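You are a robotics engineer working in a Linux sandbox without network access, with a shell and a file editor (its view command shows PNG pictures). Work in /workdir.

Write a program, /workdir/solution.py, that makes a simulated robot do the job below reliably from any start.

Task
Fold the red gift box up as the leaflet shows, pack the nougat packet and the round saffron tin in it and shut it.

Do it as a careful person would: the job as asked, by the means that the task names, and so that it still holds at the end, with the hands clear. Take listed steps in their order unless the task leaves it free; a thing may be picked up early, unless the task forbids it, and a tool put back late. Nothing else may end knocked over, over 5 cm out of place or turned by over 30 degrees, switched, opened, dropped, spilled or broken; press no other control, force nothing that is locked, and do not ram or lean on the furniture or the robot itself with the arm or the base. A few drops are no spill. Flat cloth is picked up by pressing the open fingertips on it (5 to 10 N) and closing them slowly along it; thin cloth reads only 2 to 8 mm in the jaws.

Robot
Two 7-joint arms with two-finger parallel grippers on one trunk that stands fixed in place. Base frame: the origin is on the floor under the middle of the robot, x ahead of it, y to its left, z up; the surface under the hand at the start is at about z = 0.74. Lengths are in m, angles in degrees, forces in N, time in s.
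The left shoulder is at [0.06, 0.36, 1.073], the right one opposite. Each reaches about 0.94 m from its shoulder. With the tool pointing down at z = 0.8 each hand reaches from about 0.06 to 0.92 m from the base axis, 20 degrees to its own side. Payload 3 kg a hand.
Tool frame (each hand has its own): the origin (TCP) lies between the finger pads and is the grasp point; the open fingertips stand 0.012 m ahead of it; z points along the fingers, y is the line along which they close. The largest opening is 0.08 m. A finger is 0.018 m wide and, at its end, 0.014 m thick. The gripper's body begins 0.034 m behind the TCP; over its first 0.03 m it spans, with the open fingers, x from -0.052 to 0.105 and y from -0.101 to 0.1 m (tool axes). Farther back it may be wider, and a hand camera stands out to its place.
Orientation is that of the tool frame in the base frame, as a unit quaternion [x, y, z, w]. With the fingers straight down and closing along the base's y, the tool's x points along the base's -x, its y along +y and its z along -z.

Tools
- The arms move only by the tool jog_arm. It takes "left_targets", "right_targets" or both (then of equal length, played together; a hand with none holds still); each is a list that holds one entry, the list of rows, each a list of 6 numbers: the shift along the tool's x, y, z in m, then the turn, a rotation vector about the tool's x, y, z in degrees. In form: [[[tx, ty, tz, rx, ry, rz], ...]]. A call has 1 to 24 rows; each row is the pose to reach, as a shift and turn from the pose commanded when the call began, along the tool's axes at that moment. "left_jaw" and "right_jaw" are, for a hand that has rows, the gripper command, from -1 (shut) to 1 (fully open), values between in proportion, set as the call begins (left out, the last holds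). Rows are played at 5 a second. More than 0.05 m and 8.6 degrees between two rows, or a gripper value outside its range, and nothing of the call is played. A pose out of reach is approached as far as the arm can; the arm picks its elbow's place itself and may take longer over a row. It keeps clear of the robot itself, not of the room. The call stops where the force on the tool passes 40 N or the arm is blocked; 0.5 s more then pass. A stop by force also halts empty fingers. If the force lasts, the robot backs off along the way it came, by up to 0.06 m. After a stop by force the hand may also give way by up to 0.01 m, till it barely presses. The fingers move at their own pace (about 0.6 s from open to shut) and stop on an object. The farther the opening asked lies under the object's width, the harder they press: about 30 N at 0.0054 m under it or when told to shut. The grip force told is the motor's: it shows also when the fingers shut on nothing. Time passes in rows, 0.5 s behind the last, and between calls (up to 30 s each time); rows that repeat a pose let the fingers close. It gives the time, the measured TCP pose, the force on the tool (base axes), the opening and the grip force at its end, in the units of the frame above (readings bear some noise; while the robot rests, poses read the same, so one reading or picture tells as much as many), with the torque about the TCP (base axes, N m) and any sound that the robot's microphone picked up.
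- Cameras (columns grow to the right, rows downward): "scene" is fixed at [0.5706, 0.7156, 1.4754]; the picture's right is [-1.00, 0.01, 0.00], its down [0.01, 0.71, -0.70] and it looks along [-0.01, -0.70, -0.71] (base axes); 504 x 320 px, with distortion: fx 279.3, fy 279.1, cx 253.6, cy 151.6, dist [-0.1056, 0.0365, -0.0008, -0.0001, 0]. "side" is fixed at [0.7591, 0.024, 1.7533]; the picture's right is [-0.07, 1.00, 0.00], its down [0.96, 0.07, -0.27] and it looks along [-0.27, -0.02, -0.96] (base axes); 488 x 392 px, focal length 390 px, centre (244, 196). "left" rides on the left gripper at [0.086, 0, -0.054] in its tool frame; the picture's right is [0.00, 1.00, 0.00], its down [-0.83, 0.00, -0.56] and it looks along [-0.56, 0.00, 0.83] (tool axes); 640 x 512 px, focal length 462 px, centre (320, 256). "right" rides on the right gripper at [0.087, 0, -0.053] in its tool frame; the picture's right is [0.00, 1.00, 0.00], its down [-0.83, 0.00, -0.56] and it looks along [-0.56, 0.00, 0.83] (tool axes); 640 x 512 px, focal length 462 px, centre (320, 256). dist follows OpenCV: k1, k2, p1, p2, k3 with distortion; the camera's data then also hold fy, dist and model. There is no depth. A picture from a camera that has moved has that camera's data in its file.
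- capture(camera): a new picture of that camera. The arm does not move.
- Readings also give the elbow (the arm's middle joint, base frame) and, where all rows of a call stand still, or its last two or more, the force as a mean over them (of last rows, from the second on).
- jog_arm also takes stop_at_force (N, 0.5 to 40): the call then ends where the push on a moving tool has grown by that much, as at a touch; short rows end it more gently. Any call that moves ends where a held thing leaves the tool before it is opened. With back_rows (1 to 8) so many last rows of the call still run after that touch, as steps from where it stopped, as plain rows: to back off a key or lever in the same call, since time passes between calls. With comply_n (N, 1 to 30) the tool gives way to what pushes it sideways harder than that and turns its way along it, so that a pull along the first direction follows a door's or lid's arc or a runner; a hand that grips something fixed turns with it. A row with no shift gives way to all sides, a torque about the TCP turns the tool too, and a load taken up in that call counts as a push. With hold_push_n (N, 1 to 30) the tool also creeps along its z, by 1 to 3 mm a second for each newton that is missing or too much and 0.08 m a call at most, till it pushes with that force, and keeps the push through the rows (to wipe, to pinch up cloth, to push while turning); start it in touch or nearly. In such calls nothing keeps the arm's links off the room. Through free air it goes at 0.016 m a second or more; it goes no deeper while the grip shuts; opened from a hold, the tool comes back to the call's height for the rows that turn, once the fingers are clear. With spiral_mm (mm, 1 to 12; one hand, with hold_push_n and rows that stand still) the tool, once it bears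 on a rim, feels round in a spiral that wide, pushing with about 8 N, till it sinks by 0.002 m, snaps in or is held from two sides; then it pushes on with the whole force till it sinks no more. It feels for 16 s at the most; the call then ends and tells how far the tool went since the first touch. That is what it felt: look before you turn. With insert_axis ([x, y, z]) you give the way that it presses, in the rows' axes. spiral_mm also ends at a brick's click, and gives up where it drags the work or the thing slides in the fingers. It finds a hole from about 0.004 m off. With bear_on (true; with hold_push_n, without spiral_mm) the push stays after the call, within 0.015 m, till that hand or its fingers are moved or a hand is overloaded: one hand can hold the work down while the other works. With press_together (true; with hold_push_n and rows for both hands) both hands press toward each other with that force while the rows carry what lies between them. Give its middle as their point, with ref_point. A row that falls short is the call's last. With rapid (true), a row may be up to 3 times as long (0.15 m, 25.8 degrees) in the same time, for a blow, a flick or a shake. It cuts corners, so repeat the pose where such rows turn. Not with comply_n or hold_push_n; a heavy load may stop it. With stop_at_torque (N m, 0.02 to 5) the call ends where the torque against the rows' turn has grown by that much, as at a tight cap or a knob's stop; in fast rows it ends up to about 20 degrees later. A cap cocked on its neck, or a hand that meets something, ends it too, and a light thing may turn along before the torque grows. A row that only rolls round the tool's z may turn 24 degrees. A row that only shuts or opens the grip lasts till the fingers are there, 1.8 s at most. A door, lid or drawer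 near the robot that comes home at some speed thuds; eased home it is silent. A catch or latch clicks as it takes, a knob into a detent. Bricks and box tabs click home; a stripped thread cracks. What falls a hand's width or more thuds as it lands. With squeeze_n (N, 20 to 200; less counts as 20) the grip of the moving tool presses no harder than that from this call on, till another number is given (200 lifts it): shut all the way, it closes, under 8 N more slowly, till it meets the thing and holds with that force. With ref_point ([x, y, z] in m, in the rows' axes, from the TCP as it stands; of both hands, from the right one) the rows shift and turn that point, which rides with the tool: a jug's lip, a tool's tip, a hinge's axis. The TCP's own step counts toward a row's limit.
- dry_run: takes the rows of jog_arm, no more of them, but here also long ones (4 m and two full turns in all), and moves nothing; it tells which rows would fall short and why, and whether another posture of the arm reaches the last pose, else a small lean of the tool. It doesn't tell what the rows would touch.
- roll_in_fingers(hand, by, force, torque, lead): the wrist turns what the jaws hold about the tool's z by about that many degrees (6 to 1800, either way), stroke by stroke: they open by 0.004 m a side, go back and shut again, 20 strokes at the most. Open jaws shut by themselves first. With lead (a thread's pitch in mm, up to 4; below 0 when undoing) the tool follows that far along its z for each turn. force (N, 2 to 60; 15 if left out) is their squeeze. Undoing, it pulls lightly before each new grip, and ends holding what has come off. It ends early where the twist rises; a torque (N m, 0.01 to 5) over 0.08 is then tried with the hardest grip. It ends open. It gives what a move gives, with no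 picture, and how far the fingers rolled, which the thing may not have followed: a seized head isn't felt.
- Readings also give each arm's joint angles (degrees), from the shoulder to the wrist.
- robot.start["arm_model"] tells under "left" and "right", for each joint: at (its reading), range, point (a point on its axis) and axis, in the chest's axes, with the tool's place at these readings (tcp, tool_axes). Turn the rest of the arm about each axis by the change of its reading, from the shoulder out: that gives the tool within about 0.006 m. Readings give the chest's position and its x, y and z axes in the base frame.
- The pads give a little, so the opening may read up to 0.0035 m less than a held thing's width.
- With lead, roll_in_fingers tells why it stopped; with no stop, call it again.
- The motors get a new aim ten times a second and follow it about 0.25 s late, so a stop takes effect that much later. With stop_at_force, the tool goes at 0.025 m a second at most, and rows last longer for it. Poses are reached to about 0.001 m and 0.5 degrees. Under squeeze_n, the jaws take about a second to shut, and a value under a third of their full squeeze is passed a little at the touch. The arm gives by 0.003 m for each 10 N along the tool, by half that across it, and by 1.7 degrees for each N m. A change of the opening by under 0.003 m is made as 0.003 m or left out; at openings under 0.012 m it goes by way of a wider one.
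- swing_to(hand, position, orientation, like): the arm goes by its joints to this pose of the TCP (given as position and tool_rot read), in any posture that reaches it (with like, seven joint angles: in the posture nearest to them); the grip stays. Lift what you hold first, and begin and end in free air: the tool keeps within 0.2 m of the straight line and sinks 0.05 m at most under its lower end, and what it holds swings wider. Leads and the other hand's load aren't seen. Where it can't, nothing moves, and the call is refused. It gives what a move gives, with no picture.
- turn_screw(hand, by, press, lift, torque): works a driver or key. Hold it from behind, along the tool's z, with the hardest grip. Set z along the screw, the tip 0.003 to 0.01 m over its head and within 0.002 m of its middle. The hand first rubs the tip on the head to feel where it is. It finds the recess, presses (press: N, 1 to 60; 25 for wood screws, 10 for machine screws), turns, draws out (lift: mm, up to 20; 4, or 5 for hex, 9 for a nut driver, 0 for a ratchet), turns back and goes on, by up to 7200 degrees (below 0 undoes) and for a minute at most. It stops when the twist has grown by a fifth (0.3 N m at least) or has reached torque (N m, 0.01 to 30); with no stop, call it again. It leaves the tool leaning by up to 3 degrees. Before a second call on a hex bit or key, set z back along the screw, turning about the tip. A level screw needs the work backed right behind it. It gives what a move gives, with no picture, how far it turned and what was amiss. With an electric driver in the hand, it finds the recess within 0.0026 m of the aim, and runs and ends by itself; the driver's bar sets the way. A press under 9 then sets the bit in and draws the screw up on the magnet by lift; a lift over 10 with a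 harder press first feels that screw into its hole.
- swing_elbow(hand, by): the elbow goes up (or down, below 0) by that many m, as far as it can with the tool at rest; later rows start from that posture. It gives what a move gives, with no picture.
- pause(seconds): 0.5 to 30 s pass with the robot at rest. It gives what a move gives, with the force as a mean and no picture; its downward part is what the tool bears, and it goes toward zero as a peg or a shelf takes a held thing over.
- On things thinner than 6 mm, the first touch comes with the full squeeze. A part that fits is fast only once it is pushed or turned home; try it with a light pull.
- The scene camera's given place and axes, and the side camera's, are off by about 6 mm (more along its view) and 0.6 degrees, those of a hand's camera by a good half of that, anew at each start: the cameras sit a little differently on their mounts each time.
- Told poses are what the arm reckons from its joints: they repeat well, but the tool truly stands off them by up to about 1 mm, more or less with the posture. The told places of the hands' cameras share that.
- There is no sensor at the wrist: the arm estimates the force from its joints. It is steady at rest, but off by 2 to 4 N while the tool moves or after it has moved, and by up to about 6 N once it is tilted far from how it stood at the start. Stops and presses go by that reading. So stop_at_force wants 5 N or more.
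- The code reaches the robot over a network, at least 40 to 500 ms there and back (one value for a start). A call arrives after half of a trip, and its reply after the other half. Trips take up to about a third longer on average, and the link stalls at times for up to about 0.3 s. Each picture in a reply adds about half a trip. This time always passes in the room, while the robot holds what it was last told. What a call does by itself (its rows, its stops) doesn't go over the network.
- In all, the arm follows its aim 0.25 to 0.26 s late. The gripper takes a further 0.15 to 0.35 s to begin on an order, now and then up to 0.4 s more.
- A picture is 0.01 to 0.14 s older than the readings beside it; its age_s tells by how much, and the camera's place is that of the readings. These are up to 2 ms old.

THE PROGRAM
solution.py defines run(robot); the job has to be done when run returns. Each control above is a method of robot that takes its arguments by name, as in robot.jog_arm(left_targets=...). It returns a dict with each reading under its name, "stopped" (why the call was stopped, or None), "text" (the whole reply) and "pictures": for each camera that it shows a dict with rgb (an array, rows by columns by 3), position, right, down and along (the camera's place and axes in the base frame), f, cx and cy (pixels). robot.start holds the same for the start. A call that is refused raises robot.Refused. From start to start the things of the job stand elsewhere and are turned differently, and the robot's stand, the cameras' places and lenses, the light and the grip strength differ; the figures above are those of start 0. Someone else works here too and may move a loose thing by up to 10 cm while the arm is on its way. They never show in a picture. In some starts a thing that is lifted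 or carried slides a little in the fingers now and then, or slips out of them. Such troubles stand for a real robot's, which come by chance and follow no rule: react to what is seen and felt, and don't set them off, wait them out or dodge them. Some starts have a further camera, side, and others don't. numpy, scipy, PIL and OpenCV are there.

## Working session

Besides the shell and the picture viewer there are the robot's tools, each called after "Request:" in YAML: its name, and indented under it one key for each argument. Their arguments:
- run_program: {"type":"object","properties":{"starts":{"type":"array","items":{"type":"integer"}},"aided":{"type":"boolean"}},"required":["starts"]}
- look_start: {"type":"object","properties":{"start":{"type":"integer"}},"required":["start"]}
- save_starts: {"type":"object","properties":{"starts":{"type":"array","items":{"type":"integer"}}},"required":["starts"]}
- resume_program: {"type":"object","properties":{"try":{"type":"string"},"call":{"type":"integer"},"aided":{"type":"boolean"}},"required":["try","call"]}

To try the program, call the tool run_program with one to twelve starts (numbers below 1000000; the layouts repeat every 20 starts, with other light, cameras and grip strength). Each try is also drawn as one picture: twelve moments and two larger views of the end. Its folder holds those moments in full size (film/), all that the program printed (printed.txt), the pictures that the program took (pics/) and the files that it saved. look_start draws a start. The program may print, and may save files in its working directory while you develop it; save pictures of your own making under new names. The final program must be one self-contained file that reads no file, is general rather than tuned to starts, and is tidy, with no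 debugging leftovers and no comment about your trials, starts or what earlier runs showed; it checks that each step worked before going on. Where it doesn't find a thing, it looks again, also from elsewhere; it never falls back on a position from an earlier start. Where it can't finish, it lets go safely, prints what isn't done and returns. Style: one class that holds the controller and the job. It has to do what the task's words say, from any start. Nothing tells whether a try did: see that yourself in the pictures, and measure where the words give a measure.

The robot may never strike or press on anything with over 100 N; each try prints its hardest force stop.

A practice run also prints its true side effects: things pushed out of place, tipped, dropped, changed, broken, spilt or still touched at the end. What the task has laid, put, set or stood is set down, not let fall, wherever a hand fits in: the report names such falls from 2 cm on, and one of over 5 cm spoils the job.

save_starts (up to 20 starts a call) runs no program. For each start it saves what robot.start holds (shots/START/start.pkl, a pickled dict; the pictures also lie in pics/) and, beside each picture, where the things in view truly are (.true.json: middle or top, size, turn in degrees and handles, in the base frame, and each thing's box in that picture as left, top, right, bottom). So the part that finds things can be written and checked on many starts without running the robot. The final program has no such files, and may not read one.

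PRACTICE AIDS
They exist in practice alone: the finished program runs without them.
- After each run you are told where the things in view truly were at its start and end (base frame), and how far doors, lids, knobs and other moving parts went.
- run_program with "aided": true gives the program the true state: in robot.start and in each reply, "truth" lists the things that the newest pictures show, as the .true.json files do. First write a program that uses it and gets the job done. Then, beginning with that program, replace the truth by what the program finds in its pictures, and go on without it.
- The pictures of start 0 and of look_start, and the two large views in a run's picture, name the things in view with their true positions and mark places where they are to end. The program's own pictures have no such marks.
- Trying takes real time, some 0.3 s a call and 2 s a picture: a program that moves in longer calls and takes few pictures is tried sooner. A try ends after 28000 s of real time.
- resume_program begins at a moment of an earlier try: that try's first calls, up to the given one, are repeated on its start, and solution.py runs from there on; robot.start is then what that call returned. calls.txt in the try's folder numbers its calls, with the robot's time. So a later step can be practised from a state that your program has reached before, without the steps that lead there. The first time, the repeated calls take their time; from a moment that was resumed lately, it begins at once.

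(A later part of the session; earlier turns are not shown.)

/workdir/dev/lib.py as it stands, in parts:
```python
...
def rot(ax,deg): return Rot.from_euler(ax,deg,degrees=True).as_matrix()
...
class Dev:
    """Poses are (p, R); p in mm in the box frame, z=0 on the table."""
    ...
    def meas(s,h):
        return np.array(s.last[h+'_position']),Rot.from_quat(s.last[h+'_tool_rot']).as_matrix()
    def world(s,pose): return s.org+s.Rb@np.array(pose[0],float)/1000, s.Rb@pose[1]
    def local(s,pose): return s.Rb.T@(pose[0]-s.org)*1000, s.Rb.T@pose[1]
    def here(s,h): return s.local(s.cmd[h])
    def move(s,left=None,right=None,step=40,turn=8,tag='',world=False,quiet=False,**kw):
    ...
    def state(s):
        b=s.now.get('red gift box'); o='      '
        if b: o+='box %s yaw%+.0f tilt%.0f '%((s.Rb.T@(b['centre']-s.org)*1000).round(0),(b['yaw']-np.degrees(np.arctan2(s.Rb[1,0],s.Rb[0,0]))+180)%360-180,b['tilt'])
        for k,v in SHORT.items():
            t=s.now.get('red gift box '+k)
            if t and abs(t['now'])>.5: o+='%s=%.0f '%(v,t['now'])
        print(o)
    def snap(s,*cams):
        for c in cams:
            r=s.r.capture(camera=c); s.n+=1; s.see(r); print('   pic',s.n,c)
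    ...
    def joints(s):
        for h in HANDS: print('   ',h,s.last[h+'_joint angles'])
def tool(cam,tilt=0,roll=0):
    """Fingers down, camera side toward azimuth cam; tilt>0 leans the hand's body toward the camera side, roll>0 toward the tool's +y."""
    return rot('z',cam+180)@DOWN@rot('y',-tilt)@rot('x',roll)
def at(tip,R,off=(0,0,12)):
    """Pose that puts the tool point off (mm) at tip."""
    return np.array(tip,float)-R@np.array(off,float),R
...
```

```bash
cd /workdir; cat >> dev/lib.py <<'E'
STATION=(np.array([.47,.28,.74]),-65)
def station(d):
    d.org=STATION[0].copy(); d.Rb=rot('z',STATION[1])
def bring(d):
    yaw=d.truth['red gift box']['yaw']
    RL=tool(180); RR=tool(0)
    L=lambda o,z: at((-83.5-o,238+o,z),RL); R=lambda o,z: at((144+o,-72-o,z),RR)
    d.move(left=[L(8,150),L(8,10)],right=[R(8,150),R(8,10)],left_jaw=-1,right_jaw=-1,quiet=True)
    d.move(left=[L(8,0)],right=[R(8,0)],step=1.5,tag='down')
    d.move(left=[L(0,0)],right=[R(0,0)],step=4,quiet=True)
    o0=d.org.copy(); P=[];Q=[]
    for t in np.linspace(0,1,13)[1:]:
        d.org=o0+(STATION[0]-o0)*t; d.Rb=rot('z',yaw+(STATION[1]-yaw)*t)
        P.append(d.world(L(0,0))); Q.append(d.world(R(0,0)))
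    d.move(left=P,right=Q,world=True,step=15,turn=5,tag='drag')
    d.move(left=[L(4,0),L(4,100)],right=[R(4,0),R(4,100)],quiet=True)
    d.snap('side'); d.state(); d.joints()
E
cat > solution.py <<'E'
import sys; sys.path.insert(0,'/workdir')
from dev.lib import *
def run(robot):
    d=Dev(robot); bring(d)
E
```

```text
(no output)
```

Request:
run_program:
  starts: [13]
  aided: true

```text
start 13: the program ran to its end; ended at 15 s after 7 calls; force stops 2, the hardest at 40 N; side effects: gift box lid is still touched; gift box left dust is still touched; gift box right side is still touched; picture: runs/016_start13/film.png
truly, at the start (base frame, m): red gift box middle [0.472, 0.203, 0.741], turned -7.0 degrees; nougat packet middle [0.494, -0.176, 0.759], turned 118.0 degrees; red gift box inside top [0.473, 0.207, 0.742], turned -7.0 degrees; round saffron tin middle [0.576, -0.125, 0.758], turned 130.0 degrees; gift board middle [0.532, -0.152, 0.744], turned 122.0 degrees; red gift box back wall middle [0.483, 0.29, 0.741], turned to -0.0 degrees (shut 90.0, open 0.0); red gift box lid middle [0.494, 0.375, 0.741], turned to 0.0 degrees (shut 90.0, open 0.0); red gift box right back ear middle [0.59, 0.274, 0.741], turned to 0.0 degrees (shut 90.0, open 0.0); red gift box left back ear middle [0.376, 0.302, 0.741], turned to 0.0 degrees (shut 90.0, open 0.0); red gift box right lid wing middle [0.595, 0.363, 0.741], turned to 0.0 degrees (shut 90.0, open 0.0); red gift box right outer wall middle [0.588, 0.188, 0.741], turned to -0.0 degrees (shut 90.0, open 0.0); red gift box left lid wing middle [0.395, 0.389, 0.741], turned to 0.0 degrees (shut 90.0, open 0.0); red gift box right front ear middle [0.568, 0.105, 0.741], turned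 to -0.0 degrees (shut 90.0, open 0.0); red gift box left outer wall middle [0.356, 0.218, 0.741], turned to -0.0 degrees (shut 90.0, open 0.0); red gift box right wall top middle [0.621, 0.184, 0.741], turned to 0.0 degrees (shut 90.0, open 0.0); red gift box tuck flap middle [0.505, 0.457, 0.741], turned to -0.0 degrees (shut 90.0, open 0.0)
truly, at the end (base frame, m): red gift box middle [0.471, 0.211, 0.741], turned -16.0 degrees; nougat packet middle [0.494, -0.176, 0.759], turned 118.0 degrees; red gift box inside top [0.472, 0.215, 0.742], turned -16.0 degrees; round saffron tin middle [0.576, -0.125, 0.758], turned 130.0 degrees; red gift box right front ear middle [0.552, 0.099, 0.741], turned to 0.1 degrees (shut 90.0, open 0.0); red gift box left lid wing middle [0.422, 0.406, 0.741], turned to 0.0 degrees (shut 90.0, open 0.0); red gift box right wall top middle [0.616, 0.17, 0.741], turned to 0.0 degrees (shut 90.0, open 0.0); red gift box right outer wall middle [0.584, 0.179, 0.741], turned to 0.1 degrees (shut 90.0, open 0.0); red gift box right inner wall middle [0.648, 0.161, 0.741], turned to 0.0 degrees (shut 90.0, open 0.0); red gift box tuck flap middle [0.541, 0.457, 0.741], turned to 0.0 degrees (shut 90.0, open 0.0); red gift box lid middle [0.518, 0.377, 0.741], turned to -0.0 degrees (shut 90.0, open 0.0); red gift box front wall middle [0.448, 0.128, 0.741], turned to 0.0 degrees (shut 90.0, open 0.0); red gift box left back ear middle [0.39, 0.322, 0.741], turned to 0.0 degrees (shut 90.0, open 0.0); red gift box right back ear middle [0.599, 0.264, 0.741], turned to 0.0 degrees (shut 90.0, open 0.0); red gift box back wall middle [0.495, 0.295, 0.741], turned to -0.0 degrees (shut 90.0, open 0.0); red gift box right lid wing middle [0.616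, 0.351, 0.741], turned to 0.0 degrees (shut 90.0, open 0.0)
truly, parts that move: red gift box back wall turns from 90 (shut) to 0 (open) degrees: -0 at the start, -0 to -0 on the way, -0 at the end; red gift box lid turns from 90 (shut) to 0 (open) degrees: 0 at the start, 0 to 0 on the way, -0 at the end; red gift box right back ear turns from 90 (shut) to 0 (open) degrees: 0 at the start, 0 to 0 on the way, 0 at the end; red gift box left back ear turns from 90 (shut) to 0 (open) degrees: 0 at the start, 0 to 0 on the way, 0 at the end; red gift box right lid wing turns from 90 (shut) to 0 (open) degrees: 0 at the start, 0 to 0 on the way, 0 at the end; red gift box right outer wall turns from 90 (shut) to 0 (open) degrees: -0 at the start, -0 to 0.2 on the way, 0.1 at the end; red gift box left lid wing turns from 90 (shut) to 0 (open) degrees: 0 at the start, -0.1 to 0 on the way, 0 at the end; red gift box right front ear turns from 90 (shut) to 0 (open) degrees: -0 at the start, -0 to 0.1 on the way, 0.1 at the end
#3 10s down | l p[-91.2 246.2  12.4] e[0.3 0.2 0.4] a0.3 F[ 0.7 -0.8  0.2] w0.0 | r p[152.1 -80.2  12.1] e[ 0.1 -0.2  0.1] a0.1 F[ 0.8 -0.6  0.6] w0.0
      box [0. 0. 1.] yaw+0 tilt0 
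#5 13s drag | l p[-177.6   44.8   12.6] e[ -94.1 -193.2    0.6] a53.9 F[-6.6  0.1  0.7] w9.6 | r p[211.1  45.7  12. ] e[ 67.1 117.7   0. ] a53.4 F[4.3 0.9 0.1] w0.0
      box [ 69. -30.   1.] yaw+54 tilt0 
   STOP stopped in row 4 (left hand): the force on the tool passed its limit at 40 N (the readings are from after the stop); the commanded pose is now the measured one
#6 14s  | l p[-173.3   61.7   13.5] e[ -85.8 -180.3  -98.5] a49.4 F[-5.1 -0.8 -0.1] w0.0 | r p[209.5  34.6  12.3] e[ 61.5 110.6 -99.7] a48.8 F[ 4.5 -0.3  0.3] w0.0
      box [ 62. -29.   1.] yaw+49 tilt0 
   STOP stopped in row 2 (left hand): the force on the tool passed its limit at 40 N (the readings are from after the stop); the commanded pose is now the measured one
   pic 7 side
      box [ 63. -28.   1.] yaw+49 tilt0 
    left [-8.8, 22.5, -3.5, 151.4, 10.1, 6.5, -37.7]
    right [21.4, 57.4, 24.4, 84.0, -29.9, 45.3, -106.5]
```

```bash
cd /workdir; python3 - <<'E'
s=open('dev/lib.py').read()
s=s.replace("d.move(left=[L(8,0)],right=[R(8,0)],step=1.5,tag='down')","Z=.7; d.move(left=[L(8,Z)],right=[R(8,Z)],step=1.5,tag='down')")
s=s.replace("d.move(left=[L(0,0)],right=[R(0,0)],step=4,quiet=True)","d.move(left=[L(0,Z)],right=[R(0,Z)],step=3,quiet=True)")
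s=s.replace("P.append(d.world(L(0,0))); Q.append(d.world(R(0,0)))","P.append(d.world(L(0,Z))); Q.append(d.world(R(0,Z)))")
s=s.replace("step=15,turn=5,tag='drag')","step=4,turn=5,tag='drag')")
s=s.replace("d.move(left=[L(4,0),L(4,100)],right=[R(4,0),R(4,100)],quiet=True)","d.move(left=[L(3,4),L(4,100)],right=[R(3,4),R(4,100)],quiet=True)")
open('dev/lib.py','w').write(s)
E
```

```text
(no output)
```

Request:
run_program:
  starts: [13]
  aided: true

```text
start 13: the program ran to its end; ended at 30 s after 9 calls; force stops 0; side effects: none; picture: runs/017_start13/film.png
truly, at the start (base frame, m): red gift box middle [0.472, 0.203, 0.741], turned -7.0 degrees; nougat packet middle [0.494, -0.176, 0.759], turned 118.0 degrees; red gift box inside top [0.473, 0.207, 0.742], turned -7.0 degrees; round saffron tin middle [0.576, -0.125, 0.758], turned 130.0 degrees; gift board middle [0.532, -0.152, 0.744], turned 122.0 degrees; red gift box back wall middle [0.483, 0.29, 0.741], turned to -0.0 degrees (shut 90.0, open 0.0); red gift box lid middle [0.494, 0.375, 0.741], turned to 0.0 degrees (shut 90.0, open 0.0); red gift box right back ear middle [0.59, 0.274, 0.741], turned to 0.0 degrees (shut 90.0, open 0.0); red gift box left back ear middle [0.376, 0.302, 0.741], turned to 0.0 degrees (shut 90.0, open 0.0); red gift box right lid wing middle [0.595, 0.363, 0.741], turned to 0.0 degrees (shut 90.0, open 0.0); red gift box right outer wall middle [0.588, 0.188, 0.741], turned to -0.0 degrees (shut 90.0, open 0.0); red gift box left lid wing middle [0.395, 0.389, 0.741], turned to 0.0 degrees (shut 90.0, open 0.0); red gift box right front ear middle [0.568, 0.105, 0.741], turned to -0.0 degrees (shut 90.0, open 0.0); red gift box left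 outer wall middle [0.356, 0.218, 0.741], turned to -0.0 degrees (shut 90.0, open 0.0); red gift box right wall top middle [0.621, 0.184, 0.741], turned to 0.0 degrees (shut 90.0, open 0.0); red gift box tuck flap middle [0.505, 0.457, 0.741], turned to -0.0 degrees (shut 90.0, open 0.0)
truly, at the end (base frame, m): red gift box middle [0.47, 0.28, 0.741], turned -66.0 degrees; nougat packet middle [0.494, -0.176, 0.759], turned 118.0 degrees; red gift box inside top [0.474, 0.281, 0.742], turned -66.0 degrees; round saffron tin middle [0.576, -0.125, 0.758], turned 130.0 degrees; red gift box right front ear middle [0.437, 0.146, 0.741], turned to -0.0 degrees (shut 90.0, open 0.0); red gift box left lid wing middle [0.587, 0.443, 0.741], turned to 0.2 degrees (shut 90.0, open 0.0); red gift box right wall top middle [0.532, 0.143, 0.741], turned to 0.0 degrees (shut 90.0, open 0.0); red gift box right outer wall middle [0.518, 0.173, 0.741], turned to -0.0 degrees (shut 90.0, open 0.0); red gift box right inner wall middle [0.545, 0.113, 0.741], turned to 0.0 degrees (shut 90.0, open 0.0); red gift box tuck flap middle [0.703, 0.385, 0.741], turned to 0.0 degrees (shut 90.0, open 0.0); red gift box lid middle [0.627, 0.351, 0.741], turned to 0.0 degrees (shut 90.0, open 0.0); red gift box front wall middle [0.391, 0.244, 0.741], turned to 0.1 degrees (shut 90.0, open 0.0); red gift box left back ear middle [0.503, 0.414, 0.741], turned to 0.2 degrees (shut 90.0, open 0.0); red gift box right back ear middle [0.592, 0.216, 0.741], turned to 0.0 degrees (shut 90.0, open 0.0); red gift box back wall middle [0.549, 0.316, 0.741], turned to -0.0 degrees (shut 90.0, open 0.0); red gift box right lid wing middle [0.67, 0.26, 0.741], turned to 0.0 degrees (shut 90.0, open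 0.0)
truly, parts that move: red gift box back wall turns from 90 (shut) to 0 (open) degrees: -0 at the start, -0 to -0 on the way, -0 at the end; red gift box lid turns from 90 (shut) to 0 (open) degrees: 0 at the start, 0 to 0 on the way, 0 at the end; red gift box right back ear turns from 90 (shut) to 0 (open) degrees: 0 at the start, 0 to 0 on the way, 0 at the end; red gift box left back ear turns from 90 (shut) to 0 (open) degrees: 0 at the start, 0 to 0.2 on the way, 0.2 at the end; red gift box right lid wing turns from 90 (shut) to 0 (open) degrees: 0 at the start, 0 to 0 on the way, 0 at the end; red gift box right outer wall turns from 90 (shut) to 0 (open) degrees: -0 at the start, -0.2 to -0 on the way, -0 at the end; red gift box left lid wing turns from 90 (shut) to 0 (open) degrees: 0 at the start, 0 to 0.2 on the way, 0.2 at the end; red gift box right front ear turns from 90 (shut) to 0 (open) degrees: -0 at the start, -0 to -0 on the way, -0 at the end
#3 10s down | l p[-91.3 246.1  12.7] e[0.2 0.1 0. ] a0.3 F[ 0.6 -0.8 -0.1] w0.0 | r p[151.9 -80.1  12.9] e[-0.1 -0.1  0.2] a0.1 F[ 0.4 -1.1  0.5] w0.0
      box [0. 0. 1.] yaw+0 tilt0 
#7 28s drag | l p[-83.4 238.1  13. ] e[0.1 0.1 0.3] a0.3 F[ 0.1  0.  -1.3] w0.0 | r p[143.7 -72.2  13.3] e[-0.3 -0.2  0.6] a0.2 F[ 0.5  0.6 -0.4] w0.0
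      box [0. 0. 1.] yaw-1 tilt0 
   pic 9 side
      box [0. 0. 1.] yaw-1 tilt0 
    left [-16.3, 27.2, 6.7, 116.1, -5.2, 37.1, -71.4]
    right [29.1, 32.0, 21.3, 110.8, -17.4, 40.3, -54.1]
```

```bash
cd /workdir; cat > tmp/chain.py <<'E'
import numpy as np
from scipy.optimize import least_squares
def M(a,k): 
    a=np.degrees(a); e=np.where(a>36.7,36.7+.36*(a-36.7),a); return k*np.radians(e+9.5*np.tanh(a/1))
def solve(L,K,W,th,x0):
    def f(x):
        a=np.r_[np.radians(th),x[:-1]]; F=x[-1]; c=np.cumsum(a); y=np.r_[0,np.cumsum(L*np.cos(c))]; z=np.r_[0,np.cumsum(L*np.sin(c))]
        mid=(y[1:]+y[:-1])/2
        return [F*(z[-1]-z[i])-sum(W[j]*(mid[j]-y[i]) for j in range(i,len(L)))-M(a[i],K[i]) for i in range(len(L))]
    r=least_squares(f,x0,xtol=1e-14,ftol=1e-14,gtol=1e-14); a=np.r_[np.radians(th),r.x[:-1]]; c=np.cumsum(a)
    print(th,np.degrees(a[1:]).round(0),'F %.2f'%r.x[-1],'tip',(1000*(L*np.cos(c)).sum()).round(0),(1000*(L*np.sin(c)).sum()).round(0)); return r.x
x=np.array([0.02,0.01,2])
for th in(5,10,15,20,30,40,50,60,70,80,90): x=solve(np.array([.062,.110,.053]),.11*np.array([1,.91,.85]),np.array([.07,.11,.035]),th,x)
print('side'); x=np.array([0.02,0.01,2])
for th in(5,10,15,20,30,40,50,60,70,80,90): x=solve(np.array([.0615,.005,.058]),.11*np.array([.65,.65,.63]),np.array([.03,.002,.03]),th,x)
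E
python3 tmp/chain.py
```

```text
5 [10.  1.] F 1.04 tip 219.0 47.0
10 [14.  1.] F 0.76 tip 210.0 77.0
15 [18.  2.] F 0.63 tip 196.0 106.0
20 [22.  3.] F 0.57 tip 177.0 133.0
30 [30.  6.] F 0.52 tip 130.0 175.0
40 [36.  7.] F 0.51 tip 81.0 199.0
50 [38.  7.] F 0.50 tip 41.0 210.0
60 [40.  7.] F 0.51 tip -4.0 213.0
70 [42.  6.] F 0.54 tip -45.0 207.0
80 [43.  6.] F 0.59 tip -82.0 195.0
90 [43.  5.] F 0.66 tip -114.0 178.0
side
5 [1. 1.] F 1.59 tip 124.0 14.0
10 [4. 4.] F 0.94 tip 121.0 30.0
15 [8. 8.] F 0.72 tip 114.0 47.0
20 [11. 11.] F 0.65 tip 105.0 62.0
30 [17. 16.] F 0.61 tip 83.0 86.0
40 [20. 19.] F 0.61 tip 60.0 101.0
50 [20. 19.] F 0.60 tip 42.0 110.0
60 [21. 19.] F 0.60 tip 22.0 115.0
70 [21. 19.] F 0.62 tip 2.0 117.0
80 [20. 19.] F 0.66 tip -18.0 116.0
90 [20. 18.] F 0.73 tip -38.0 112.0
```

```bash
cd /workdir; cat >> dev/lib.py <<'E'
def cs(a): a=np.radians(a); return np.cos(a),np.sin(a)
def touch(point,R,into,w=0):
    """Pose that puts the fingertips' foremost edge, seen along into, at point."""
    v=R.T@np.array(into,float); off=np.array([9*np.clip(v[0]*6,-1,1),(14+w/2)*np.clip(v[1]*6,-1,1),12])
    return at(point,R,off)
def press(d,hand,xy,R,depth=5,top=2.2,w=0,via=()):
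    P=lambda z: touch((*xy,z),R,(0,0,-1),0)
    d.move(**{hand:list(via)+[P(120),P(8)],hand+'_jaw':w/40-1},quiet=True)
    d.move(**{hand:[P(top-depth)]},step=1.5,tag='hold')
def backwall(d):
    x=45; R=tool(180)
    E=lambda y,z: at((x,y,z),R,(0,-14,12)) if R[1,1]>0 else at((x,y,z),R,(0,14,12))
    d.move(left=[E(289,100),E(289,6)],left_jaw=-1,quiet=True)
    press(d,'right',(170,0),tool(0,20),depth=8,w=60)
    d.move(left=[E(289,-1)],step=1.5,tag='table'); z0=d.local(d.meas('left'))[0][2]-12
    d.move(left=[E(289,z0-.3),E(278.5,z0-.3)],step=2,tag='edge')
    d.move(left=[E(228+50.5*cs(a)[0],z0+50.5*cs(a)[1]) for a in(3,6,10,15,20,25,30)],tag='tuck')
    for y,z in((268,47),(261,77),(247,106),(229,133),(183,173),(135,196),(95,206),(52,209),(11,203)):
        d.move(left=[E(y,z)],step=12,tag='%d,%d'%(y,z))
    d.snap('scene','side')
E
cat > solution.py <<'E'
import sys; sys.path.insert(0,'/workdir')
from dev.lib import *
def run(robot):
    d=Dev(robot); backwall(d)
E
cat runs/017_start13/calls.txt | cut -c1-150
```

```text
1 5.7 s jog_arm
2 7.2 s jog_arm
3 9.6 s jog_arm
4 11.5 s jog_arm
5 17.2 s jog_arm
6 23.1 s jog_arm
7 27.7 s jog_arm
8 29.4 s jog_arm
9 29.9 s capture
```

Request:
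resume_program:
  try: "017_start13"
  call: 8
  aided: true

```text
start 13: the program ran to its end; ended at 62 s after 17 calls; force stops 0; side effects: gift box right inner is still touched; picture: runs/018_start13/film.png
truly, at the start (base frame, m): red gift box middle [0.472, 0.203, 0.741], turned -7.0 degrees; nougat packet middle [0.494, -0.176, 0.759], turned 118.0 degrees; red gift box inside top [0.473, 0.207, 0.742], turned -7.0 degrees; round saffron tin middle [0.576, -0.125, 0.758], turned 130.0 degrees; gift board middle [0.532, -0.152, 0.744], turned 122.0 degrees; red gift box back wall middle [0.483, 0.29, 0.741], turned to -0.0 degrees (shut 90.0, open 0.0); red gift box lid middle [0.494, 0.375, 0.741], turned to 0.0 degrees (shut 90.0, open 0.0); red gift box right back ear middle [0.59, 0.274, 0.741], turned to 0.0 degrees (shut 90.0, open 0.0); red gift box left back ear middle [0.376, 0.302, 0.741], turned to 0.0 degrees (shut 90.0, open 0.0); red gift box right lid wing middle [0.595, 0.363, 0.741], turned to 0.0 degrees (shut 90.0, open 0.0); red gift box right outer wall middle [0.588, 0.188, 0.741], turned to -0.0 degrees (shut 90.0, open 0.0); red gift box left lid wing middle [0.395, 0.389, 0.741], turned to 0.0 degrees (shut 90.0, open 0.0); red gift box right front ear middle [0.568, 0.105, 0.741], turned to -0.0 degrees (shut 90.0, open 0.0); red gift box left outer wall middle [0.356, 0.218, 0.741], turned to -0.0 degrees (shut 90.0, open 0.0); red gift box right wall top middle [0.621, 0.184, 0.741], turned to 0.0 degrees (shut 90.0, open 0.0); red gift box tuck flap middle [0.505, 0.457, 0.741], turned to -0.0 degrees (shut 90.0, open 0.0)
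truly, at the end (base frame, m): red gift box middle [0.47, 0.28, 0.741], turned -65.0 degrees; nougat packet middle [0.494, -0.176, 0.759], turned 118.0 degrees; red gift box inside top [0.473, 0.281, 0.742], turned -65.0 degrees; round saffron tin middle [0.576, -0.125, 0.758], turned 130.0 degrees; red gift box right wall top middle [0.532, 0.143, 0.741], turned to -0.3 degrees (shut 90.0, open 0.0); red gift box right inner wall middle [0.546, 0.113, 0.741], turned to 0.3 degrees (shut 90.0, open 0.0); red gift box right outer wall middle [0.518, 0.173, 0.741], turned to -0.0 degrees (shut 90.0, open 0.0); red gift box right front ear middle [0.437, 0.146, 0.741], turned to 0.0 degrees (shut 90.0, open 0.0); red gift box right back ear middle [0.592, 0.217, 0.741], turned to 0.0 degrees (shut 90.0, open 0.0); red gift box right lid wing middle [0.67, 0.26, 0.741], turned to 0.0 degrees (shut 90.0, open 0.0); red gift box front wall middle [0.391, 0.244, 0.741], turned to 0.0 degrees (shut 90.0, open 0.0); red gift box back wall middle [0.549, 0.316, 0.741], turned to -0.0 degrees (shut 90.0, open 0.0); red gift box lid middle [0.627, 0.352, 0.741], turned to 0.0 degrees (shut 90.0, open 0.0); red gift box left outer wall middle [0.421, 0.386, 0.741], turned to 0.2 degrees (shut 90.0, open 0.0); red gift box left back ear middle [0.502, 0.414, 0.741], turned to 0.2 degrees (shut 90.0, open 0.0); gift board middle [0.532, -0.152, 0.744], turned 122.0 degrees
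truly, parts that move: red gift box back wall turns from 90 (shut) to 0 (open) degrees: -0 at the start, -0 to -0 on the way, -0 at the end; red gift box lid turns from 90 (shut) to 0 (open) degrees: 0 at the start, 0 to 0 on the way, 0 at the end; red gift box right back ear turns from 90 (shut) to 0 (open) degrees: 0 at the start, 0 to 0 on the way, 0 at the end; red gift box left back ear turns from 90 (shut) to 0 (open) degrees: 0 at the start, 0 to 0.2 on the way, 0.2 at the end; red gift box right lid wing turns from 90 (shut) to 0 (open) degrees: 0 at the start, 0 to 0 on the way, 0 at the end; red gift box right outer wall turns from 90 (shut) to 0 (open) degrees: -0 at the start, -0.2 to -0 on the way, -0 at the end; red gift box left lid wing turns from 90 (shut) to 0 (open) degrees: 0 at the start, 0 to 0.2 on the way, 0.2 at the end; red gift box right front ear turns from 90 (shut) to 0 (open) degrees: -0 at the start, -0 to -0 on the way, 0 at the end
#3 37s hold | r p[165.9  -0.1  15.9] e[ 0.3 -0.1  7.3] a0.2 F[ 1.8 -3.3 12.6] w59.7
      box [0. 0. 1.] yaw+0 tilt0 
#4 39s table | l p[ 46.1 303.2  13.7] e[1.1 0.2 2.7] a0.8 F[-0.4 -2.2  3.5] w0.0
      box [0. 0. 1.] yaw+0 tilt0 
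#5 42s edge | l p[ 46.1 292.9  14.7] e[1.1 0.4 1.3] a0.4 F[ 1.6  0.8 -1.3] w0.0
      box [-0. -1.  1.] yaw+1 tilt0 
#6 44s tuck | l p[ 45.9 286.3  40.3] e[0.9 0.5 1.3] a0.4 F[ 0.4  1.6 -1.5] w0.0
      box [-0. -1.  1.] yaw+1 tilt0 
#7 46s 268,47 | l p[ 45.2 281.7  59.5] e[ 0.2 -0.3  0.5] a0.3 F[ 1.1  1.6 -1.1] w0.0
      box [-0. -1.  1.] yaw+1 tilt0 
#8 47s 261,77 | l p[ 46.1 274.9  90.4] e[ 1.1 -0.1  1.4] a0.4 F[ 0.8  1.3 -1.8] w0.0
      box [-0. -1.  1.] yaw+1 tilt0 
#9 49s 247,106 | l p[ 45.6 260.8 118.6] e[ 0.6 -0.2  0.6] a0.4 F[ 0.8  1.7 -0.7] w0.0
      box [-0. -1.  1.] yaw+1 tilt0 
#10 51s 229,133 | l p[ 45.1 242.9 145.5] e[ 0.1 -0.1  0.5] a0.3 F[-0.4  0.6 -0.4] w0.0
      box [-0. -1.  1.] yaw+1 tilt0 
#11 53s 183,173 | l p[ 45.  196.7 186.1] e[-0.  -0.3  1.1] a0.4 F[0.2 2.2 0.2] w0.0
      box [0. 0. 1.] yaw+1 tilt0 
#12 55s 135,196 | l p[ 45.4 148.7 208.5] e[ 0.4 -0.3  0.5] a0.4 F[ 1.5  1.6 -0.4] w0.0
      box [0. 0. 1.] yaw+1 tilt0 
#13 57s 95,206 | l p[ 45.1 108.9 218.3] e[ 0.1 -0.1  0.3] a0.4 F[ 0.9  1.9 -0.5] w0.0
      box [0. 0. 1.] yaw+1 tilt0 
#14 58s 52,209 | l p[ 45.4  65.8 221. ] e[ 0.4 -0.2  0. ] a0.4 F[0.8 1.4 0.4] w0.0
      box [0. 0. 1.] yaw+1 tilt0 
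#15 60s 11,203 | l p[ 45.7  25.  215.6] e[ 0.7 -0.   0.6] a0.4 F[ 0.5  1.6 -0.2] w0.0
      box [0. 0. 1.] yaw+1 tilt0 
   pic 16 scene
   pic 17 side
```

```bash
cd /workdir; python3 - <<'E'
s=open('dev/lib.py').read()
s=s.replace("d.move(left=[E(289,z0-.3),E(278.5,z0-.3)],step=2,tag='edge')","d.move(left=[E(289,z0-2),E(278.5,z0-2)],step=2,tag='edge'); z0-=1")
s=s.replace("for y,z in((268,47),(261,77),(247,106),(229,133),(183,173),(135,196),(95,206),(52,209),(11,203)):","for y,z in((268,47),(261,77),(229,133),(183,173),(135,196),(95,206),(52,209),(11,203)):")
open('dev/lib.py','w').write(s)
E
```

```text
(no output)
```

Request:
resume_program:
  try: "017_start13"
  call: 8
  aided: true

```text
start 13: the program ran to its end; ended at 60 s after 16 calls; force stops 0; side effects: gift box right inner is still touched; picture: runs/019_start13/film.png
truly, at the start (base frame, m): red gift box middle [0.472, 0.203, 0.741], turned -7.0 degrees; nougat packet middle [0.494, -0.176, 0.759], turned 118.0 degrees; red gift box inside top [0.473, 0.207, 0.742], turned -7.0 degrees; round saffron tin middle [0.576, -0.125, 0.758], turned 130.0 degrees; gift board middle [0.532, -0.152, 0.744], turned 122.0 degrees; red gift box back wall middle [0.483, 0.29, 0.741], turned to -0.0 degrees (shut 90.0, open 0.0); red gift box lid middle [0.494, 0.375, 0.741], turned to 0.0 degrees (shut 90.0, open 0.0); red gift box right back ear middle [0.59, 0.274, 0.741], turned to 0.0 degrees (shut 90.0, open 0.0); red gift box left back ear middle [0.376, 0.302, 0.741], turned to 0.0 degrees (shut 90.0, open 0.0); red gift box right lid wing middle [0.595, 0.363, 0.741], turned to 0.0 degrees (shut 90.0, open 0.0); red gift box right outer wall middle [0.588, 0.188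, 0.741], turned to -0.0 degrees (shut 90.0, open 0.0); red gift box left lid wing middle [0.395, 0.389, 0.741], turned to 0.0 degrees (shut 90.0, open 0.0); red gift box right front ear middle [0.568, 0.105, 0.741], turned to -0.0 degrees (shut 90.0, open 0.0); red gift box left outer wall middle [0.356, 0.218, 0.741], turned to -0.0 degrees (shut 90.0, open 0.0); red gift box right wall top middle [0.621, 0.184, 0.741], turned to 0.0 degrees (shut 90.0, open 0.0); red gift box tuck flap middle [0.505, 0.457, 0.741], turned to -0.0 degrees (shut 90.0, open 0.0)
truly, at the end (base frame, m): red gift box middle [0.469, 0.279, 0.741], turned -65.0 degrees; nougat packet middle [0.494, -0.176, 0.759], turned 118.0 degrees; red gift box inside top [0.473, 0.281, 0.742], turned -65.0 degrees; round saffron tin middle [0.576, -0.125, 0.758], turned 130.0 degrees; red gift box right wall top middle [0.532, 0.143, 0.741], turned to -0.2 degrees (shut 90.0, open 0.0); red gift box right inner wall middle [0.546, 0.113, 0.741], turned to 0.3 degrees (shut 90.0, open 0.0); red gift box right outer wall middle [0.518, 0.173, 0.741], turned to -0.1 degrees (shut 90.0, open 0.0); red gift box right front ear middle [0.437, 0.146, 0.742], turned to 1.3 degrees (shut 90.0, open 0.0); red gift box right back ear middle [0.592, 0.217, 0.742], turned to 1.3 degrees (shut 90.0, open 0.0); red gift box front wall middle [0.39, 0.243, 0.741], turned to 0.0 degrees (shut 90.0, open 0.0); red gift box right lid wing middle [0.669, 0.261, 0.741], turned to 0.1 degrees (shut 90.0, open 0.0); red gift box back wall middle [0.548, 0.316, 0.741], turned to -0.1 degrees (shut 90.0, open 0.0); red gift box lid middle [0.626, 0.352, 0.741], turned to 0.1 degrees (shut 90.0, open 0.0); red gift box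 left outer wall middle [0.42, 0.386, 0.741], turned to 0.1 degrees (shut 90.0, open 0.0); red gift box left back ear middle [0.501, 0.413, 0.741], turned to 0.2 degrees (shut 90.0, open 0.0); gift board middle [0.532, -0.152, 0.744], turned 122.0 degrees
truly, parts that move: red gift box back wall turns from 90 (shut) to 0 (open) degrees: -0 at the start, -0.1 to 6.3 on the way, -0.1 at the end; red gift box lid turns from 90 (shut) to 0 (open) degrees: 0 at the start, 0 to 8.7 on the way, 0.1 at the end; red gift box right back ear turns from 90 (shut) to 0 (open) degrees: 0 at the start, 0 to 1.5 on the way, 1.3 at the end; red gift box left back ear turns from 90 (shut) to 0 (open) degrees: 0 at the start, 0 to 0.2 on the way, 0.2 at the end; red gift box right lid wing turns from 90 (shut) to 0 (open) degrees: 0 at the start, 0 to 0.1 on the way, 0.1 at the end; red gift box right outer wall turns from 90 (shut) to 0 (open) degrees: -0 at the start, -0.1 to 1.5 on the way, -0.1 at the end; red gift box left lid wing turns from 90 (shut) to 0 (open) degrees: 0 at the start, 0 to 0.3 on the way, 0.3 at the end; red gift box right front ear turns from 90 (shut) to 0 (open) degrees: -0 at the start, -0 to 1.5 on the way, 1.3 at the end
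#3 37s hold | r p[165.5   0.2  16.1] e[-0.2  0.2  7.5] a0.2 F[ 1.8 -3.1 13.3] w59.7
      box [0. 0. 1.] yaw+0 tilt0 
#4 39s table | l p[ 46.  302.7  13. ] e[ 1.  -0.3  2. ] a0.7 F[-1.1 -1.   1.9] w0.0
      box [0. 0. 1.] yaw+0 tilt0 
#5 42s edge | l p[ 43.4 296.5  12.8] e[-1.6  4.   1.8] a0.6 F[-2.2  9.3 -0.2] w0.0
      box [ 1. -1.  1.] yaw+1 tilt0 
#6 44s tuck | l p[ 42.7 289.2  39.6] e[-2.3  3.5  2.3] a0.5 F[-3.9 10.3  1.1] w0.0
      box [ 0. -2.  1.] yaw+1 tilt0 tuck=28 
#7 45s 268,47 | l p[ 44.7 282.9  59.5] e[-0.3  0.9  0.5] a0.3 F[-0.4  4.  -0.7] w0.0
      box [ 0. -2.  3.] yaw+1 tilt2 lid=4 tuck=36 RFe=2 RBe=2 Ro=2 
#8 47s 261,77 | l p[ 45.1 275.7  90. ] e[0.1 0.7 1. ] a0.4 F[ 1.2  3.4 -0.8] w0.0
      box [ 0. -2.  3.] yaw+1 tilt1 B=6 lid=9 tuck=30 RFe=1 RBe=1 Ro=1 
#9 49s 229,133 | l p[ 45.6 242.4 145.3] e[ 0.6 -0.6  0.3] a0.4 F[ 0.4  2.3 -1.2] w0.0
      box [ 1. -1.  1.] yaw+1 tilt0 tuck=13 RFe=1 RBe=1 
#10 51s 183,173 | l p[ 45.3 197.  185.5] e[0.3 0.  0.5] a0.4 F[-1.   0.7 -0.9] w0.0
      box [ 1. -1.  1.] yaw+1 tilt0 tuck=13 RFe=1 RBe=1 
#11 53s 135,196 | l p[ 45.5 148.6 208.4] e[ 0.5 -0.4  0.4] a0.4 F[ 1.1  4.  -0.1] w0.0
      box [ 1. -1.  1.] yaw+1 tilt0 tuck=13 RFe=1 RBe=1 
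#12 55s 95,206 | l p[ 45.3 108.7 218.6] e[ 0.3 -0.3  0.6] a0.4 F[ 0.9  1.1 -0.4] w0.0
      box [ 1. -1.  1.] yaw+1 tilt0 tuck=13 RFe=1 RBe=1 
#13 57s 52,209 | l p[ 45.4  65.5 221.7] e[ 0.4 -0.5  0.7] a0.4 F[-0.2  1.3  0.1] w0.0
      box [ 1. -1.  1.] yaw+1 tilt0 RFe=1 RBe=1 
#14 59s 11,203 | l p[ 45.6  24.3 215.3] e[ 0.6 -0.7  0.3] a0.4 F[-1.4  0.7 -0.4] w0.0
      box [ 1. -1.  1.] yaw+1 tilt0 RFe=1 RBe=1 
   pic 15 scene
   pic 16 side
```

```bash
cd /workdir; python3 - <<'E'
s=open('dev/lib.py').read()
s=s.replace("""    for y,z in((268,47),(261,77),(229,133),(183,173),(135,196),(95,206),(52,209),(11,203)):
        d.move(left=[E(y,z)],step=12,tag='%d,%d'%(y,z))""","""    for y,z in((265,47),(255,65),(243,85),(228,105),(210,125),(175,150),(135,170),(95,182),(52,185),(11,180)):
        d.move(left=[E(y,z)],step=8,quiet=True); print(y,z,end=''); d.state()""")
open('dev/lib.py','w').write(s)
E
```

```text
(no output)
```

Request:
resume_program:
  try: "017_start13"
  call: 8
  aided: true

```text
start 13: the program ran to its end; ended at 65 s after 18 calls; force stops 0; side effects: gift box right inner is still touched; picture: runs/020_start13/film.png
truly, at the start (base frame, m): red gift box middle [0.472, 0.203, 0.741], turned -7.0 degrees; nougat packet middle [0.494, -0.176, 0.759], turned 118.0 degrees; red gift box inside top [0.473, 0.207, 0.742], turned -7.0 degrees; round saffron tin middle [0.576, -0.125, 0.758], turned 130.0 degrees; gift board middle [0.532, -0.152, 0.744], turned 122.0 degrees; red gift box back wall middle [0.483, 0.29, 0.741], turned to -0.0 degrees (shut 90.0, open 0.0); red gift box lid middle [0.494, 0.375, 0.741], turned to 0.0 degrees (shut 90.0, open 0.0); red gift box right back ear middle [0.59, 0.274, 0.741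], turned to 0.0 degrees (shut 90.0, open 0.0); red gift box left back ear middle [0.376, 0.302, 0.741], turned to 0.0 degrees (shut 90.0, open 0.0); red gift box right lid wing middle [0.595, 0.363, 0.741], turned to 0.0 degrees (shut 90.0, open 0.0); red gift box right outer wall middle [0.588, 0.188, 0.741], turned to -0.0 degrees (shut 90.0, open 0.0); red gift box left lid wing middle [0.395, 0.389, 0.741], turned to 0.0 degrees (shut 90.0, open 0.0); red gift box right front ear middle [0.568, 0.105, 0.741], turned to -0.0 degrees (shut 90.0, open 0.0); red gift box left outer wall middle [0.356, 0.218, 0.741], turned to -0.0 degrees (shut 90.0, open 0.0); red gift box right wall top middle [0.621, 0.184, 0.741], turned to 0.0 degrees (shut 90.0, open 0.0); red gift box tuck flap middle [0.505, 0.457, 0.741], turned to -0.0 degrees (shut 90.0, open 0.0)
truly, at the end (base frame, m): red gift box middle [0.469, 0.28, 0.741], turned -65.0 degrees; nougat packet middle [0.494, -0.176, 0.759], turned 118.0 degrees; red gift box inside top [0.473, 0.281, 0.742], turned -65.0 degrees; round saffron tin middle [0.576, -0.125, 0.758], turned 130.0 degrees; red gift box right wall top middle [0.532, 0.143, 0.741], turned to -0.3 degrees (shut 90.0, open 0.0); red gift box right inner wall middle [0.546, 0.113, 0.741], turned to 0.3 degrees (shut 90.0, open 0.0); red gift box right outer wall middle [0.518, 0.173, 0.741], turned to -0.0 degrees (shut 90.0, open 0.0); red gift box right front ear middle [0.437, 0.146, 0.742], turned to 1.1 degrees (shut 90.0, open 0.0); red gift box right back ear middle [0.592, 0.217, 0.742], turned to 1.2 degrees (shut 90.0, open 0.0); red gift box front wall middle [0.39, 0.243, 0.741], turned to 0.0 degrees (shut 90.0, open 0.0); red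 gift box right lid wing middle [0.669, 0.261, 0.741], turned to 0.1 degrees (shut 90.0, open 0.0); red gift box back wall middle [0.548, 0.316, 0.741], turned to 0.0 degrees (shut 90.0, open 0.0); red gift box lid middle [0.626, 0.352, 0.741], turned to -0.1 degrees (shut 90.0, open 0.0); red gift box left outer wall middle [0.42, 0.386, 0.741], turned to 0.0 degrees (shut 90.0, open 0.0); red gift box left back ear middle [0.501, 0.413, 0.741], turned to 0.2 degrees (shut 90.0, open 0.0); red gift box left front ear middle [0.346, 0.342, 0.741], turned to 0.2 degrees (shut 90.0, open 0.0)
truly, parts that move: red gift box back wall turns from 90 (shut) to 0 (open) degrees: -0 at the start, -0 to -0 on the way, 0 at the end; red gift box lid turns from 90 (shut) to 0 (open) degrees: 0 at the start, -0.1 to 3.3 on the way, -0.1 at the end; red gift box right back ear turns from 90 (shut) to 0 (open) degrees: 0 at the start, 0 to 1.2 on the way, 1.2 at the end; red gift box left back ear turns from 90 (shut) to 0 (open) degrees: 0 at the start, 0 to 0.2 on the way, 0.2 at the end; red gift box right lid wing turns from 90 (shut) to 0 (open) degrees: 0 at the start, 0 to 0.1 on the way, 0.1 at the end; red gift box right outer wall turns from 90 (shut) to 0 (open) degrees: -0 at the start, -0.1 to 1.2 on the way, -0 at the end; red gift box left lid wing turns from 90 (shut) to 0 (open) degrees: 0 at the start, 0 to 0.2 on the way, 0.2 at the end; red gift box right front ear turns from 90 (shut) to 0 (open) degrees: -0 at the start, -0 to 1.1 on the way, 1.1 at the end
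#3 37s hold | r p[165.5   0.2  16.1] e[-0.2  0.2  7.5] a0.2 F[ 1.8 -3.1 13.3] w59.7
      box [0. 0. 1.] yaw+0 tilt0 
#4 39s table | l p[ 46.  302.7  13. ] e[ 1.  -0.3  2. ] a0.7 F[-1.1 -1.   1.9] w0.0
      box [0. 0. 1.] yaw+0 tilt0 
#5 42s edge | l p[ 43.4 296.5  12.8] e[-1.6  4.   1.8] a0.6 F[-2.3  9.3 -0.1] w0.0
      box [ 1. -1.  1.] yaw+1 tilt0 
#6 44s tuck | l p[ 42.7 289.2  39.6] e[-2.3  3.5  2.3] a0.5 F[-3.9 10.3  1.1] w0.0
      box [ 0. -2.  1.] yaw+1 tilt0 tuck=28 
265 47      box [ 0. -2.  3.] yaw+1 tilt1 lid=3 tuck=41 RFe=1 RBe=1 Ro=1 
255 65      box [ 1. -1.  1.] yaw+1 tilt0 tuck=18 RFe=1 RBe=1 
243 85      box [ 1. -1.  1.] yaw+1 tilt0 tuck=18 RFe=1 RBe=1 
228 105      box [ 1. -1.  1.] yaw+1 tilt0 tuck=18 RFe=1 RBe=1 
210 125      box [ 1. -1.  1.] yaw+1 tilt0 tuck=18 RFe=1 RBe=1 
175 150      box [ 1. -1.  1.] yaw+1 tilt0 tuck=18 RFe=1 RBe=1 
135 170      box [ 1. -1.  1.] yaw+1 tilt0 tuck=18 RFe=1 RBe=1 
95 182      box [ 1. -1.  1.] yaw+1 tilt0 tuck=18 RFe=1 RBe=1 
52 185      box [ 1. -1.  1.] yaw+1 tilt0 RFe=1 RBe=1 
11 180      box [ 1. -1.  1.] yaw+1 tilt0 RFe=1 RBe=1 
   pic 17 scene
   pic 18 side
```

```bash
cd /workdir; python3 - <<'E'
s=open('dev/lib.py').read()
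s=s[:s.index('def backwall')]
s+='''def backwall(d):
    x=0; R=tool(180)
    E=lambda y,z: at((x,y,z),R,(0,-14,12))
    d.move(left=[E(289,100),E(289,6)],left_jaw=-1,quiet=True)
    press(d,'right',(170,0),tool(0,20),depth=8,w=60)
    d.move(left=[E(289,-1)],step=1.5,quiet=True); z0=d.local(d.meas('left'))[0][2]-12
    d.move(left=[E(289,z0-2),E(279,z0-2)],step=2,tag='edge'); z0-=1
    d.move(left=[E(228+51*cs(a)[0],z0+51*cs(a)[1]) for a in(3,6,10,15,20,30,40,50,60,70,80,90)],tag='tuck')
    G=lambda y,z: at((x,y,z),R)
    d.move(left=[G(260,62)],quiet=True)
    d.move(left=[G(260,62),G(260,26)],left_jaw=-.25,step=15,tag='straddle')
    d.move(left=[G(250,26),G(238,30),G(228,30)],step=8,tag='upright')
    d.move(left=[G(228,30)]*4,left_jaw=-1,squeeze_n=20,tag='grip')
    def H(B,f,t):
        h=np.array([x,56+62*cs(B)[0]+110*cs(B+f)[0],1+62*cs(B)[1]+110*cs(B+f)[1]])
        return at(h,rot('x',t-90)@R,(0,0,12+29))
    d.move(left=[H(0,f,90) for f in(5,15,25)],tag='lid')
    for Bs in((10,20,30),(40,50,60),(70,80,90),(100,110,120),(130,140),(150,)):
        d.move(left=[H(B,25 if B<120 else 20,np.clip(B-30,90,115)) for B in Bs],step=25,tag='B%d'%Bs[-1])
    d.joints(); d.snap('scene','side')
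    d.move(left=[H(B,20,np.clip(B-30,90,115)) for B in(140,130,120,110,100)]+[H(90,15,90),H(83,8,90)],step=25,tag='back')
    p,Rr=d.here('left')
    d.move(left=[(p,Rr)]*3+[(p+(0,0,60),Rr)],left_jaw=0,tag='let go')
    d.snap('scene','side')
'''
open('dev/lib.py','w').write(s)
E
```

```text
(no output)
```

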